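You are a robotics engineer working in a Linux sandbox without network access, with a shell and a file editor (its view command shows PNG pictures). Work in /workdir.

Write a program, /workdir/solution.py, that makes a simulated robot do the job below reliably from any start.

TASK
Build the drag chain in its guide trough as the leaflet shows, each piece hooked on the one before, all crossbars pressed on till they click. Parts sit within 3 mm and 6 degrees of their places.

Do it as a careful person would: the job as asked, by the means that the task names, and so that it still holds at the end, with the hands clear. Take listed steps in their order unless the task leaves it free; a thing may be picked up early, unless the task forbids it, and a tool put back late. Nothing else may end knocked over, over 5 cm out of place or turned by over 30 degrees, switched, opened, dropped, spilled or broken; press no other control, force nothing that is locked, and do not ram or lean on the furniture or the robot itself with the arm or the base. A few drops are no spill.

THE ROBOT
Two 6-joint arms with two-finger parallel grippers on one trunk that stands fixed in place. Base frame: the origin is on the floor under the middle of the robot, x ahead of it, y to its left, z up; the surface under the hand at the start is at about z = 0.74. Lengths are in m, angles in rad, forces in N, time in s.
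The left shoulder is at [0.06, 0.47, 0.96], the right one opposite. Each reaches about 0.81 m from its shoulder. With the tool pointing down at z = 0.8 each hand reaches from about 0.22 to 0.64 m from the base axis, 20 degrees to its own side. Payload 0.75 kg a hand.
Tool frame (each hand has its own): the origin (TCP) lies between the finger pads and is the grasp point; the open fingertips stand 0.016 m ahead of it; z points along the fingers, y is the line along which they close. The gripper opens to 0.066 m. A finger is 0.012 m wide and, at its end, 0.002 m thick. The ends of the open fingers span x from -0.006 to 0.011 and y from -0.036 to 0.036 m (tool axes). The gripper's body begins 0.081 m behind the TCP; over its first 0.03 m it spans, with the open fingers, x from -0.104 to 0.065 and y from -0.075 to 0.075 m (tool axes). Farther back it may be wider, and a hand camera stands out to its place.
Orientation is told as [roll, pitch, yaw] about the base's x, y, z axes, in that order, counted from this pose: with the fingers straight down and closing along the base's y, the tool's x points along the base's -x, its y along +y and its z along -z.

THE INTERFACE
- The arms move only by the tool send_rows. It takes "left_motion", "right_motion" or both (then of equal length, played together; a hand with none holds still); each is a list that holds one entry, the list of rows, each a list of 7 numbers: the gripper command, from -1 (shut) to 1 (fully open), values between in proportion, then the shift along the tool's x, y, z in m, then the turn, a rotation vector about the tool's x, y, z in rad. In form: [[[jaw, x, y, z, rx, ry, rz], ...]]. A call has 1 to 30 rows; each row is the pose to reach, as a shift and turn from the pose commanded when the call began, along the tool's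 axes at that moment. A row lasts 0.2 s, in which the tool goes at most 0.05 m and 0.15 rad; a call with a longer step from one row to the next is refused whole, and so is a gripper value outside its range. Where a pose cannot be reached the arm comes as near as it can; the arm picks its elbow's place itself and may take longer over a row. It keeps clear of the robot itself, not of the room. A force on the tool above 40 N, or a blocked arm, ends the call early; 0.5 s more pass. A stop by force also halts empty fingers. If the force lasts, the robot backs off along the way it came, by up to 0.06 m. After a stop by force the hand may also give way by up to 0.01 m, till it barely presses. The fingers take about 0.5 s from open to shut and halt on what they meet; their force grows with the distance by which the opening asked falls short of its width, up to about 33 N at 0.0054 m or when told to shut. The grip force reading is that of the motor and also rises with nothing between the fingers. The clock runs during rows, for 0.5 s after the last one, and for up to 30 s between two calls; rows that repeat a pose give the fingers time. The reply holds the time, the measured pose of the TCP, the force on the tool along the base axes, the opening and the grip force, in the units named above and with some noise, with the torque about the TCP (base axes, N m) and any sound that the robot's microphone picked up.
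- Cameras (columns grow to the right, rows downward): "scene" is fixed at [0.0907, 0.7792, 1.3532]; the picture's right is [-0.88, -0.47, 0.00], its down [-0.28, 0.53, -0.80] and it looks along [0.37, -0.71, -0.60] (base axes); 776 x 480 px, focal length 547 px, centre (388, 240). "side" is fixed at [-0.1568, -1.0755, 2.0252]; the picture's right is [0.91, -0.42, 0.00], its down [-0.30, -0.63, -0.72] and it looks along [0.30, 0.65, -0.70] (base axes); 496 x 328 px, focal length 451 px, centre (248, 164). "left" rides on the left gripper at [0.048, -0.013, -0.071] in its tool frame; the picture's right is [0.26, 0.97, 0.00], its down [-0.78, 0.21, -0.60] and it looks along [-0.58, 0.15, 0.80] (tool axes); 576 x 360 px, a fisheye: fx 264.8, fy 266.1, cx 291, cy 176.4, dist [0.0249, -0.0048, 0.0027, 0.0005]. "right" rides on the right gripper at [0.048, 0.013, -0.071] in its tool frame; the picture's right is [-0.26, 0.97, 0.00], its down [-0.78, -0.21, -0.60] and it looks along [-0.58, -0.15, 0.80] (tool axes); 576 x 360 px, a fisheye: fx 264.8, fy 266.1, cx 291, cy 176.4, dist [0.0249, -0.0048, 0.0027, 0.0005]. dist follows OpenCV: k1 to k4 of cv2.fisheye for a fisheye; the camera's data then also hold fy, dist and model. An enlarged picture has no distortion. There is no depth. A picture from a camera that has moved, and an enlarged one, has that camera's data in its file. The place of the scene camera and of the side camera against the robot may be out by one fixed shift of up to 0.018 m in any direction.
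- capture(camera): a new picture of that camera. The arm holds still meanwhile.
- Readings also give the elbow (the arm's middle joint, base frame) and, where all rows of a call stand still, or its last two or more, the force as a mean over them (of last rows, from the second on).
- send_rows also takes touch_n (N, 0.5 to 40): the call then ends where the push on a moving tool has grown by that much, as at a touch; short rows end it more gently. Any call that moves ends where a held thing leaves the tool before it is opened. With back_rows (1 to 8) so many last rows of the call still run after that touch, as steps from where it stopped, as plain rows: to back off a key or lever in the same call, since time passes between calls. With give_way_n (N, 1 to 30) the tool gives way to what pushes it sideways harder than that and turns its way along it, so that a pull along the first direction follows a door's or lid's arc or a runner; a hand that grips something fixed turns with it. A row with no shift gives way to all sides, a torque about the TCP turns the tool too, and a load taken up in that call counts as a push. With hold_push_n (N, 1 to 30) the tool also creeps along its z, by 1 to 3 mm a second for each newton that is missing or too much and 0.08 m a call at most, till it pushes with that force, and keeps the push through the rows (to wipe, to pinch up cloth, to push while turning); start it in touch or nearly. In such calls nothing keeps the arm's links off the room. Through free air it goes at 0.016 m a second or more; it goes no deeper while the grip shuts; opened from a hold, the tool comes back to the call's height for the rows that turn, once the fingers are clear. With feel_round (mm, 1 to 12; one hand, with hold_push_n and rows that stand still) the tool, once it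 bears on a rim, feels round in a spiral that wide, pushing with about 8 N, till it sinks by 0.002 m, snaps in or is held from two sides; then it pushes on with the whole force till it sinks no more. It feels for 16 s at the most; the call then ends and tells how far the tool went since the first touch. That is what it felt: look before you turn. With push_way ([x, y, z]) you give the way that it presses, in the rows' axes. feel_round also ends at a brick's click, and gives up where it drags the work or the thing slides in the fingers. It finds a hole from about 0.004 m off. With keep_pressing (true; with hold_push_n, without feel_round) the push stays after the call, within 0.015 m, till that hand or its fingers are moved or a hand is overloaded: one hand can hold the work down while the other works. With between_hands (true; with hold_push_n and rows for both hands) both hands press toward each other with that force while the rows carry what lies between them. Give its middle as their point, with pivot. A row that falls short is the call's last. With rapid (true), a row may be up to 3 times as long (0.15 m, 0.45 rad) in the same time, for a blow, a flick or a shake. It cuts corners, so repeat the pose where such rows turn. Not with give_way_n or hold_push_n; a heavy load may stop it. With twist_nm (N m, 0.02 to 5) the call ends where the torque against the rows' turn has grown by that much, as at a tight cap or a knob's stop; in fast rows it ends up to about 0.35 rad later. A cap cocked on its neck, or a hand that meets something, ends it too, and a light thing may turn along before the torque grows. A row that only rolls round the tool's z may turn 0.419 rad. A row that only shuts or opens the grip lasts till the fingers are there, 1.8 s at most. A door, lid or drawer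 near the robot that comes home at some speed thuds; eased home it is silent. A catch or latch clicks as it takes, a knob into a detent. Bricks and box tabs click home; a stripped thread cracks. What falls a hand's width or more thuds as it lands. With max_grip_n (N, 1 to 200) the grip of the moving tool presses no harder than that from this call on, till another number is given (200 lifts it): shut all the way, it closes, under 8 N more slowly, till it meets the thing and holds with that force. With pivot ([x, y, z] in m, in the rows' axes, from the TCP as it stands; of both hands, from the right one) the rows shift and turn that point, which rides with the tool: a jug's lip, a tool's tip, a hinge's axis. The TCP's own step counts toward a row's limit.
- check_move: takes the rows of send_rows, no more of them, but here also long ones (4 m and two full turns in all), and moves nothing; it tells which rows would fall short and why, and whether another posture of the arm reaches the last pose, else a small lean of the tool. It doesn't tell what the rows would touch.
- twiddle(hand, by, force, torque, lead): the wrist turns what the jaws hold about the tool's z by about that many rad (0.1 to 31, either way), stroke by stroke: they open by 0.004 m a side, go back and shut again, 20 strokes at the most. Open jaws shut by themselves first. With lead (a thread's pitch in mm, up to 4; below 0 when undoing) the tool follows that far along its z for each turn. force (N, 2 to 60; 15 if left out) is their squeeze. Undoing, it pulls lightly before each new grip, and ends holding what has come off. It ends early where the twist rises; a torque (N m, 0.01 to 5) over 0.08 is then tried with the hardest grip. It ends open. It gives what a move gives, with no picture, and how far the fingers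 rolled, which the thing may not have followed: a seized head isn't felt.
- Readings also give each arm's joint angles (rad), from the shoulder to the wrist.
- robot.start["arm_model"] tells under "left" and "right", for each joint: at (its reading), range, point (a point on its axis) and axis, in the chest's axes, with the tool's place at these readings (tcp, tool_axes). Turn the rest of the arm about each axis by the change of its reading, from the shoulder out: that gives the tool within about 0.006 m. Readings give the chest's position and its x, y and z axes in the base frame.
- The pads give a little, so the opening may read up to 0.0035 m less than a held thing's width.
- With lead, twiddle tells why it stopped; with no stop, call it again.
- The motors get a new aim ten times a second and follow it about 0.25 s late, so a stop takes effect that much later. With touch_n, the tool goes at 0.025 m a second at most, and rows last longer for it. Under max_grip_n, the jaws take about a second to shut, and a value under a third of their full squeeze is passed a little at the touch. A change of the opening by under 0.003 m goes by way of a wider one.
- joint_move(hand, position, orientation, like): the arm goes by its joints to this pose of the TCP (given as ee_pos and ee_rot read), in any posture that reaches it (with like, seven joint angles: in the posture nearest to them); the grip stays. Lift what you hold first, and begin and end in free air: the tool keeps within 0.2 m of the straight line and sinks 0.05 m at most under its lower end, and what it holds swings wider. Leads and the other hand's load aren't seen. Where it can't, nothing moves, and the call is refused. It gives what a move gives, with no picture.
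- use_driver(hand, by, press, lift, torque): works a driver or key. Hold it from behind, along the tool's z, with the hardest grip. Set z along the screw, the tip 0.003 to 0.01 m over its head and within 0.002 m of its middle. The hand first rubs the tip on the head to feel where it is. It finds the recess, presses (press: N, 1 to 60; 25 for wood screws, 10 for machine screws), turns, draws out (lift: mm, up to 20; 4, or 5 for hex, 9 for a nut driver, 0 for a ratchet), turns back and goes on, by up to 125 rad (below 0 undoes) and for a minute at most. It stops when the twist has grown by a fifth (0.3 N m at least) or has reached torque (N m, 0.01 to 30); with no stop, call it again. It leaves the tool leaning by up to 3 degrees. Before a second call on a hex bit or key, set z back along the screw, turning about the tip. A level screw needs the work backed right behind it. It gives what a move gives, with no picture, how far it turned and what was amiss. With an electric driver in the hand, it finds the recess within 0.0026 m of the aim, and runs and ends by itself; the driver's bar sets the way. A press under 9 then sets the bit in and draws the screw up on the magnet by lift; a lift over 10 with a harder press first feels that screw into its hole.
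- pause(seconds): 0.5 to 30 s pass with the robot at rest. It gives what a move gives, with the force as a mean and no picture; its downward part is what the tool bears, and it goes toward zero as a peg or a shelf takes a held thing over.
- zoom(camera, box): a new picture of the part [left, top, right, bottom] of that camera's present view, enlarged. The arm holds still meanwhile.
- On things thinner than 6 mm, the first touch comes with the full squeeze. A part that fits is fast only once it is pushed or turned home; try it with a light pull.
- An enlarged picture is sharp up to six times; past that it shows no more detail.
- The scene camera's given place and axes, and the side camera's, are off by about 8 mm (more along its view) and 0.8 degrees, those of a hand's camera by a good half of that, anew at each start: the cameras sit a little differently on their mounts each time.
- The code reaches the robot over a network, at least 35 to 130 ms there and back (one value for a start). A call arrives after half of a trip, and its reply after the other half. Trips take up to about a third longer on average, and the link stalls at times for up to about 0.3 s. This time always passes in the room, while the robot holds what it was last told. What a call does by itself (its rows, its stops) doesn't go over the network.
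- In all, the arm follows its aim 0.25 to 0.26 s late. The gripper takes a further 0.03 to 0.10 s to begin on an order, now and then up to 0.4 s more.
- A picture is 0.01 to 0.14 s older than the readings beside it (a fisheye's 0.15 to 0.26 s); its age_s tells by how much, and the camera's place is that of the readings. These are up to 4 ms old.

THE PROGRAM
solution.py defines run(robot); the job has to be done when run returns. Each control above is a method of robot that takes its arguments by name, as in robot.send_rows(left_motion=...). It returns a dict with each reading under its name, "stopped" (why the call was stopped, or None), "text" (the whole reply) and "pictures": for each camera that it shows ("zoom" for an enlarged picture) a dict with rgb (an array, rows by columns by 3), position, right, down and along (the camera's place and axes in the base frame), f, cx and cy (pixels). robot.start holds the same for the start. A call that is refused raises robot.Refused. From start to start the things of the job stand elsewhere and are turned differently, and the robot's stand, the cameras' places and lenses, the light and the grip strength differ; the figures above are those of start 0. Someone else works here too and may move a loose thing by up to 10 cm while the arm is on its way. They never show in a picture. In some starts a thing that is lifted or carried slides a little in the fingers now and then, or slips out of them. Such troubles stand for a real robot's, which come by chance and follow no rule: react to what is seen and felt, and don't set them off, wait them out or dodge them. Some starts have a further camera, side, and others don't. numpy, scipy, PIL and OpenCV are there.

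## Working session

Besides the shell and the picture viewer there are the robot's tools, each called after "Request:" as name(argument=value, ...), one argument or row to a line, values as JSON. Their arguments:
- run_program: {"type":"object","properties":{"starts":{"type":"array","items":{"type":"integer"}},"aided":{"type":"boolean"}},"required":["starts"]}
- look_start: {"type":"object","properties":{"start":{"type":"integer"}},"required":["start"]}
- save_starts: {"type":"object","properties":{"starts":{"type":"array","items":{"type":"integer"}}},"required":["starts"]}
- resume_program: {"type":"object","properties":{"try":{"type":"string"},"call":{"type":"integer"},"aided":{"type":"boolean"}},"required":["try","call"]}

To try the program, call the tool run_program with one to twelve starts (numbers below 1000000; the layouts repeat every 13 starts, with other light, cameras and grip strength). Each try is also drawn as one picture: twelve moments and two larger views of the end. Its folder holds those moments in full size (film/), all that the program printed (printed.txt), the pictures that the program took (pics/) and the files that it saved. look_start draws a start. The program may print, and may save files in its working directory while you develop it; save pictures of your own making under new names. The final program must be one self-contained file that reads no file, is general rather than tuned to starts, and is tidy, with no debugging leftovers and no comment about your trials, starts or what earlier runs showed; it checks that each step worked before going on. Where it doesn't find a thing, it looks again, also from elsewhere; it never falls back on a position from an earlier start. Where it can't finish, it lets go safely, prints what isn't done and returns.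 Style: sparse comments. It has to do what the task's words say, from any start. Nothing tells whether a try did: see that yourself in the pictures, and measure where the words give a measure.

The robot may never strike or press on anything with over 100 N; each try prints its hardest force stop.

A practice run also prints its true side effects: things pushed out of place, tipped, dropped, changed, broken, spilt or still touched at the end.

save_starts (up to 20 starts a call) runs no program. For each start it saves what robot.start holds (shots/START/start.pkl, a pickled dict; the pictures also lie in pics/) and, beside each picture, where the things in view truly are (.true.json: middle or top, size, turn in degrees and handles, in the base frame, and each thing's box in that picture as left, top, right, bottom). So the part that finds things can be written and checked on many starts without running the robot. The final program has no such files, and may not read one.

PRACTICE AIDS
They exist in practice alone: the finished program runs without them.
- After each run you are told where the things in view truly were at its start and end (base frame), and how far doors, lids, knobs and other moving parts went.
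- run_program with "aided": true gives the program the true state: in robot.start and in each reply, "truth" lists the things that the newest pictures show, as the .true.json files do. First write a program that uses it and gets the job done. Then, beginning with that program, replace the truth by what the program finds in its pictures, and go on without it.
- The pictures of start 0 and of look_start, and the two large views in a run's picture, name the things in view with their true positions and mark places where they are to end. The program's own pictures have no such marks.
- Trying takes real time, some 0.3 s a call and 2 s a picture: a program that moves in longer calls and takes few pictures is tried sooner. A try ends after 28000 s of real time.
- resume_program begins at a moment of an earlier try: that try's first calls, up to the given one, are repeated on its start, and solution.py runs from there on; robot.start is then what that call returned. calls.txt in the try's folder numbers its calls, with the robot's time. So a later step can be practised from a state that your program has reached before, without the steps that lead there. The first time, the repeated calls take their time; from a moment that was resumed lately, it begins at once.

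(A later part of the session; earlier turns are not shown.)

View /workdir/pics/sheet217.png

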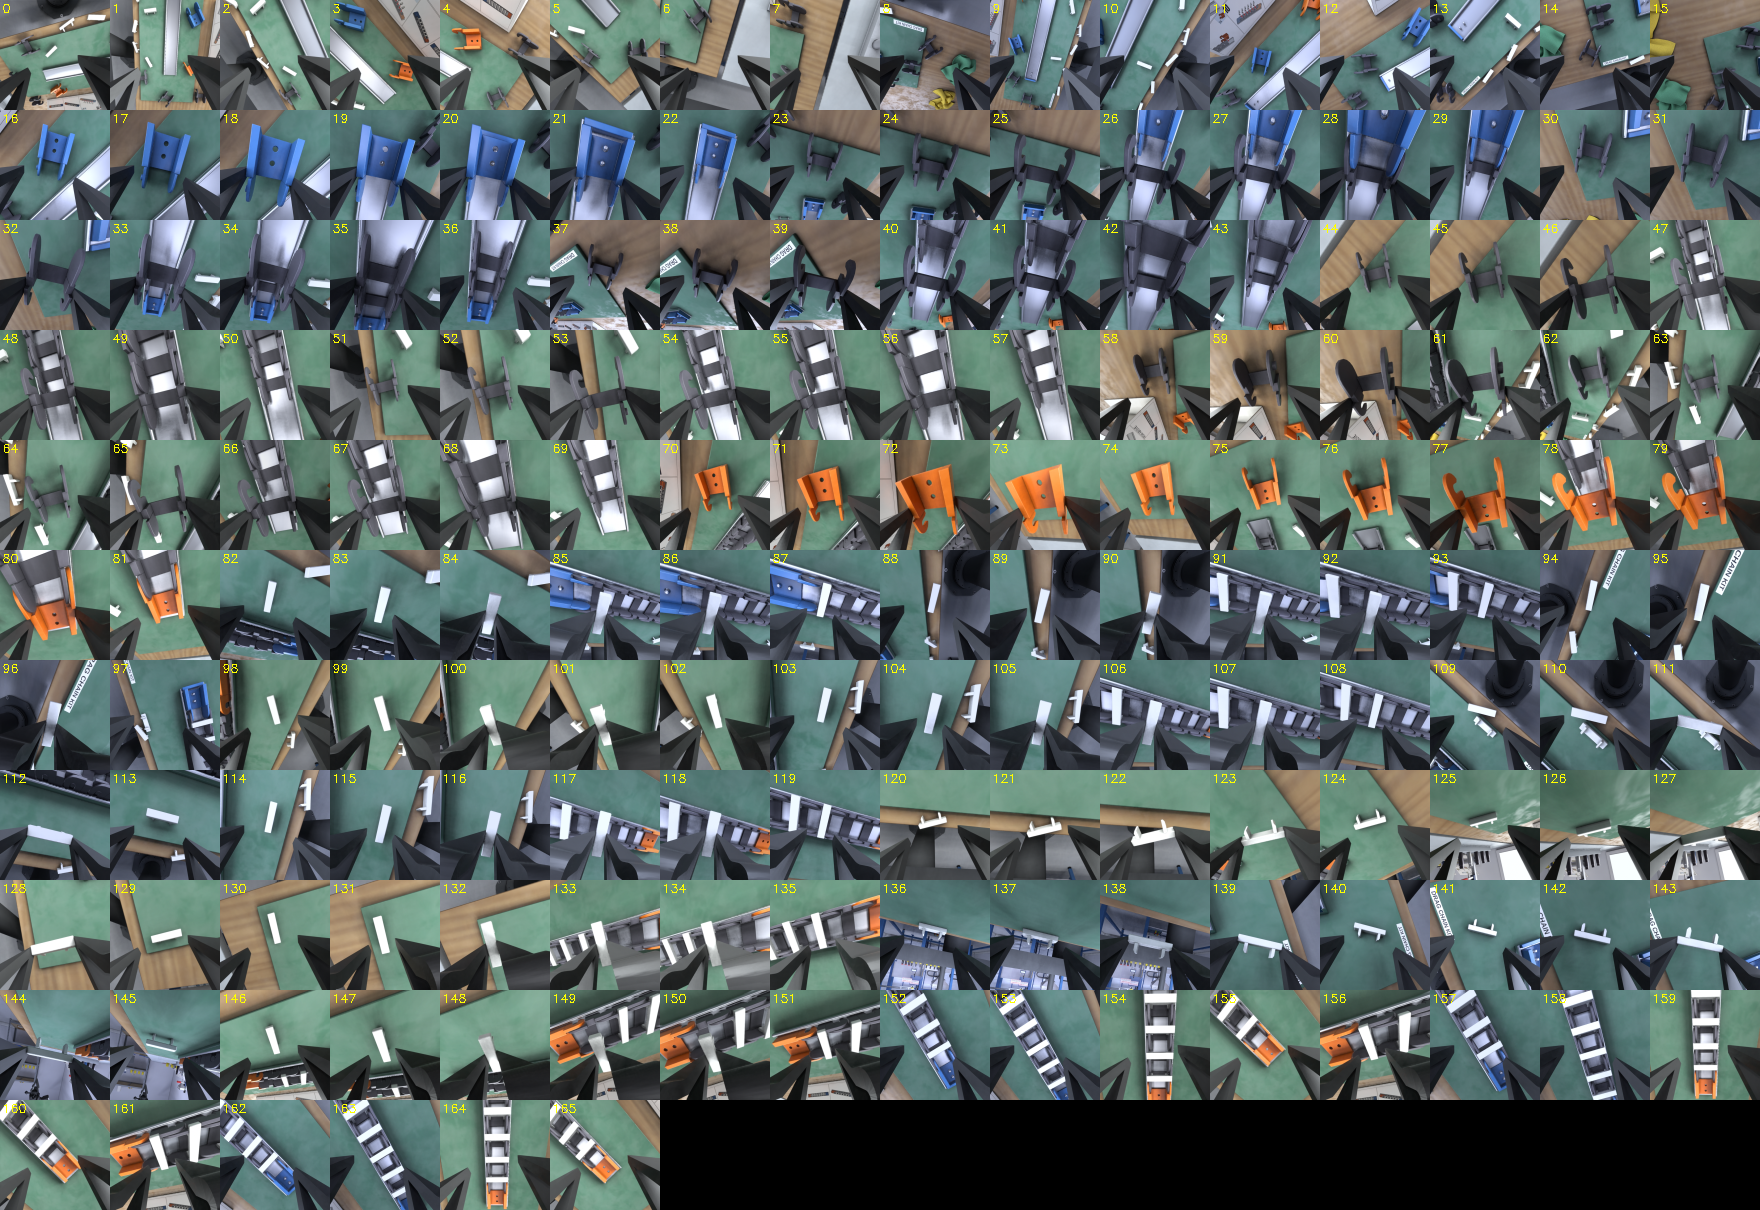

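View /workdir/pics/sheet218.png

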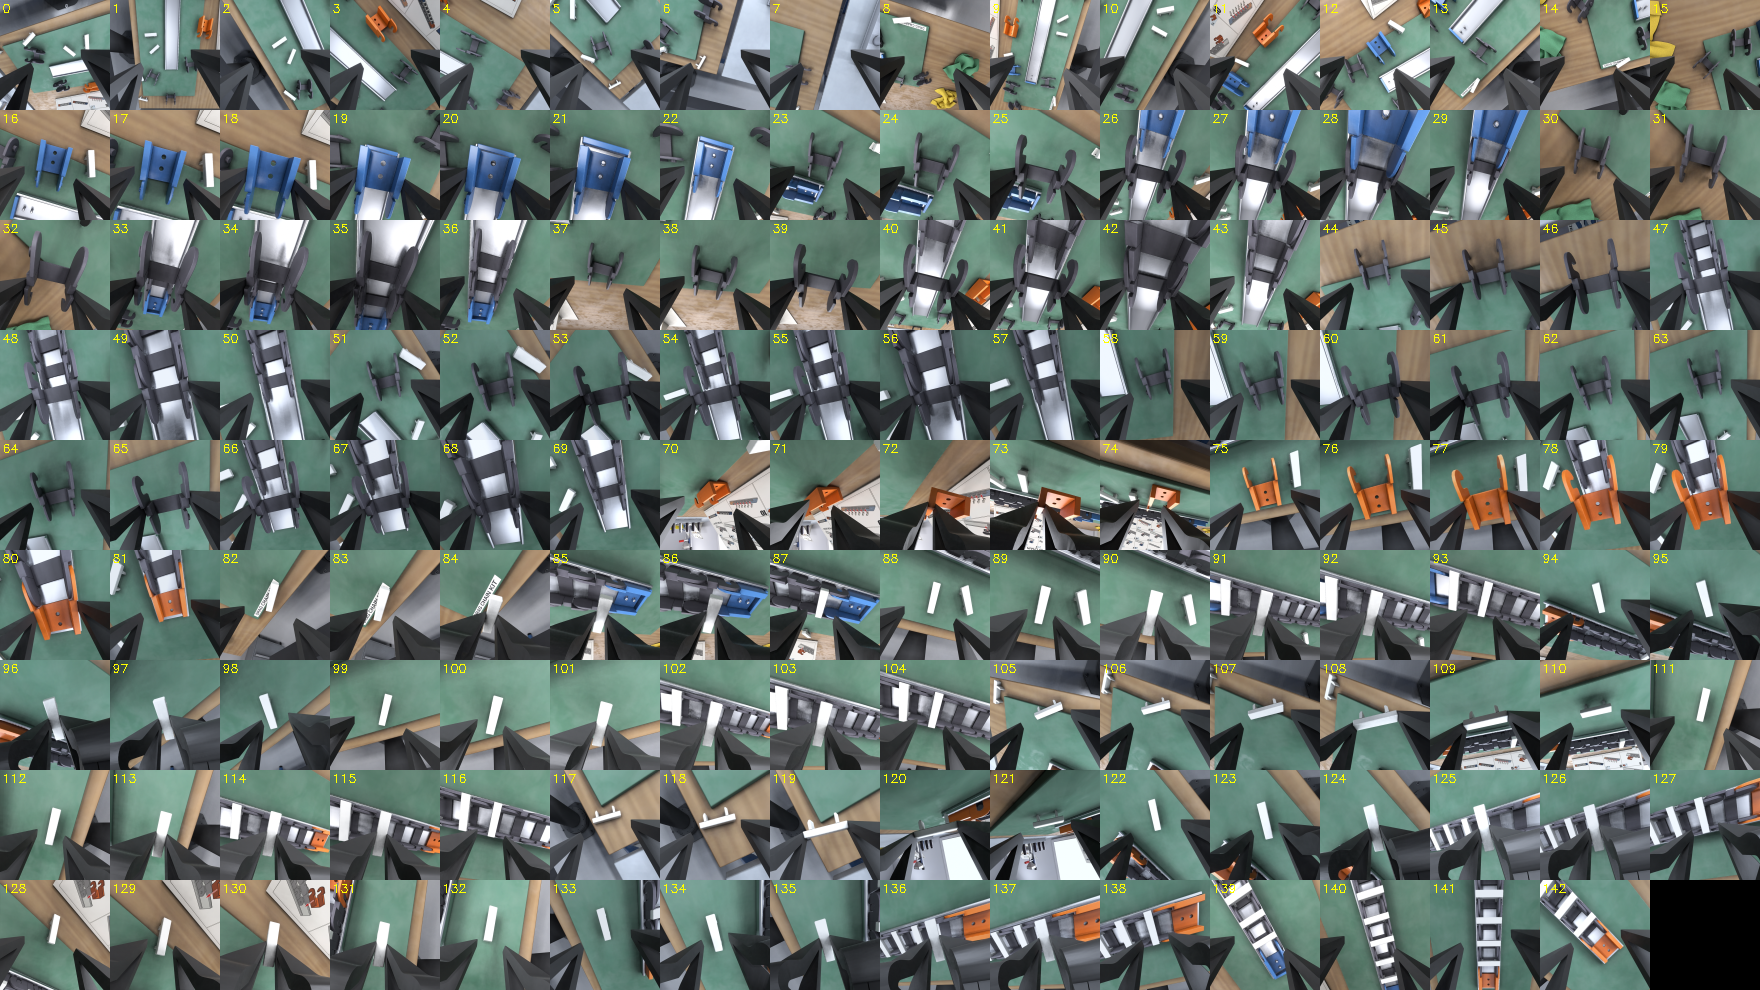

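View /workdir/pics/sheet219.png

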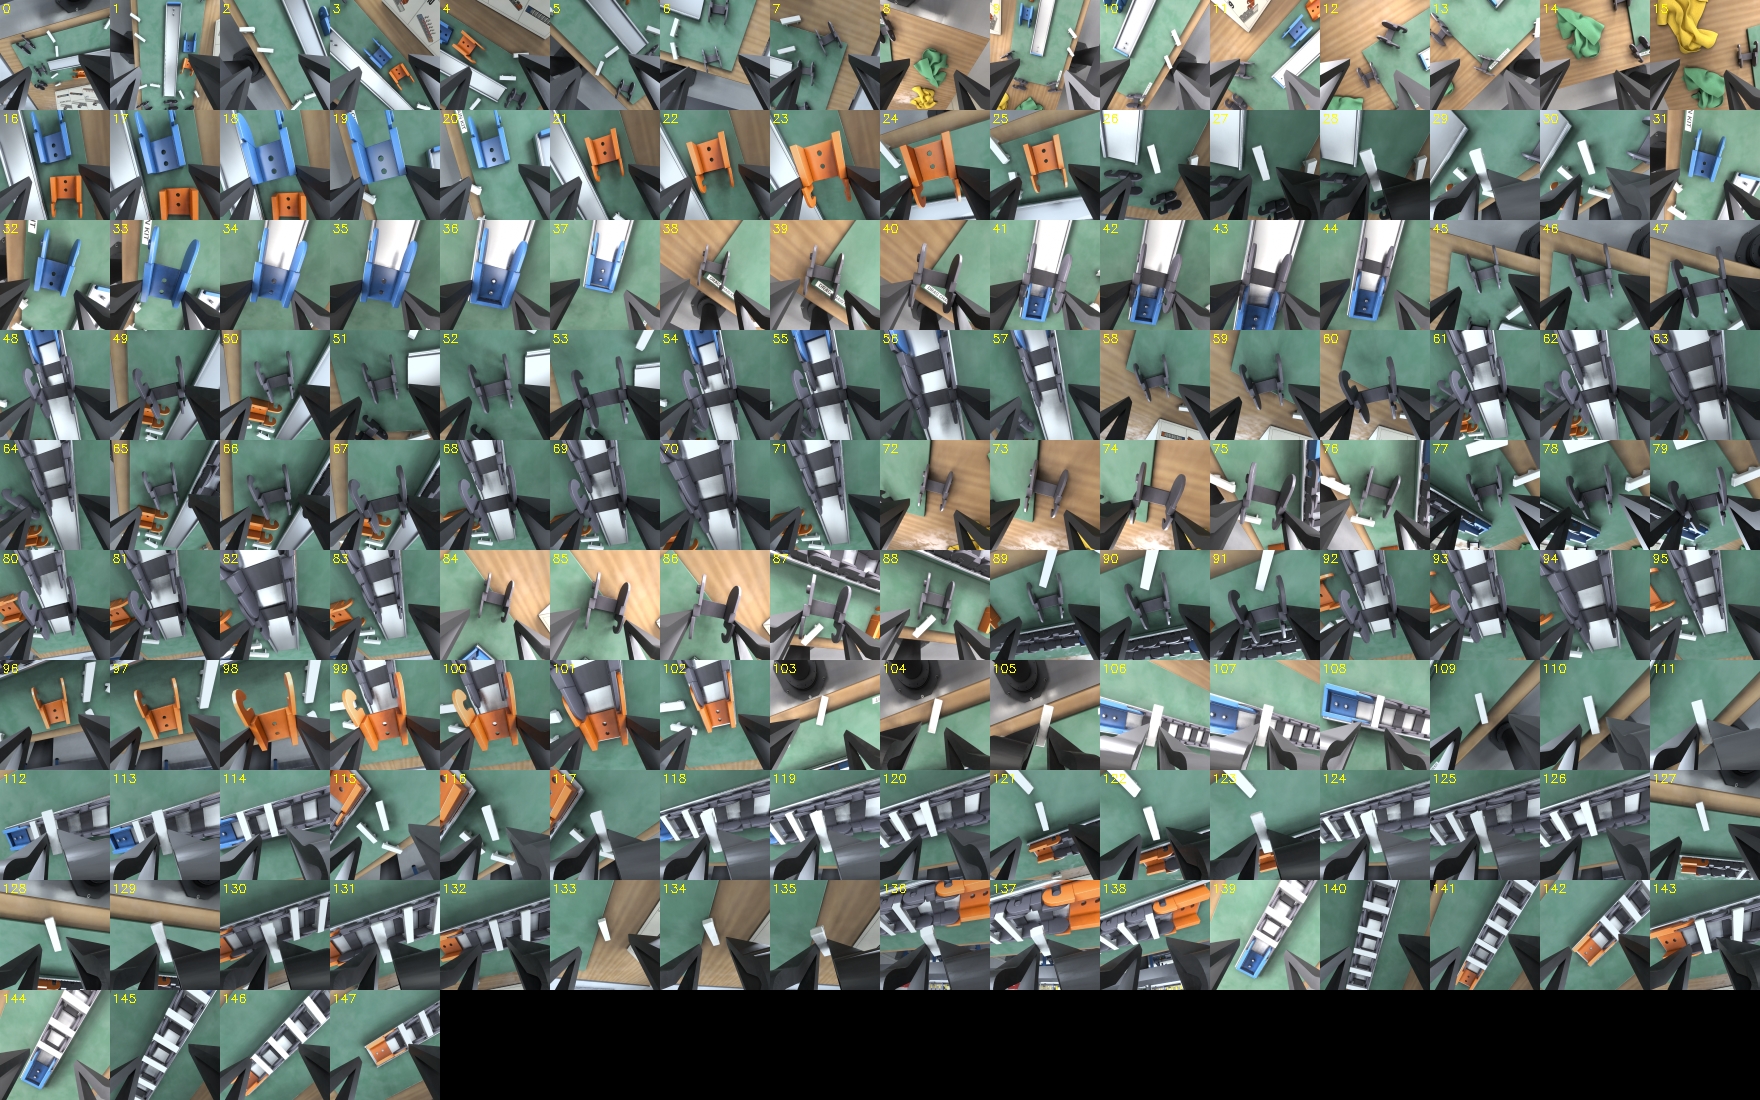

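View /workdir/pics/sheet223.png

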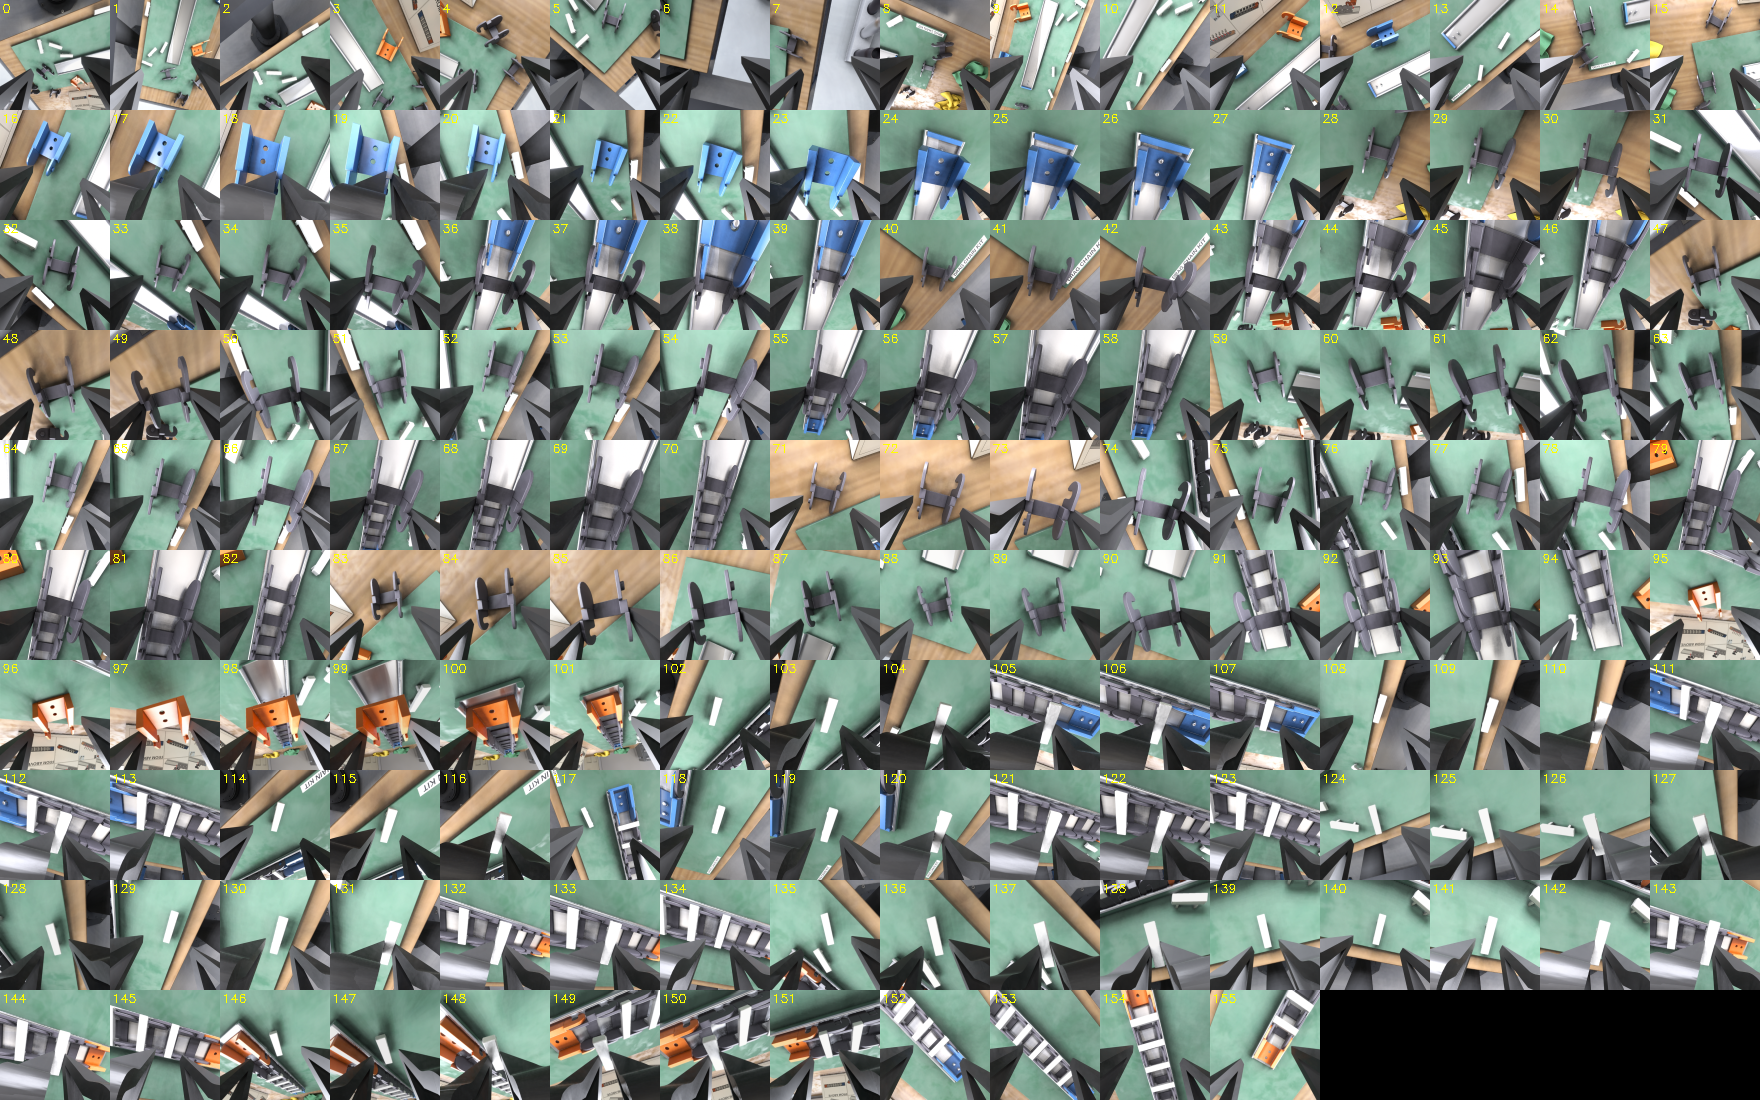

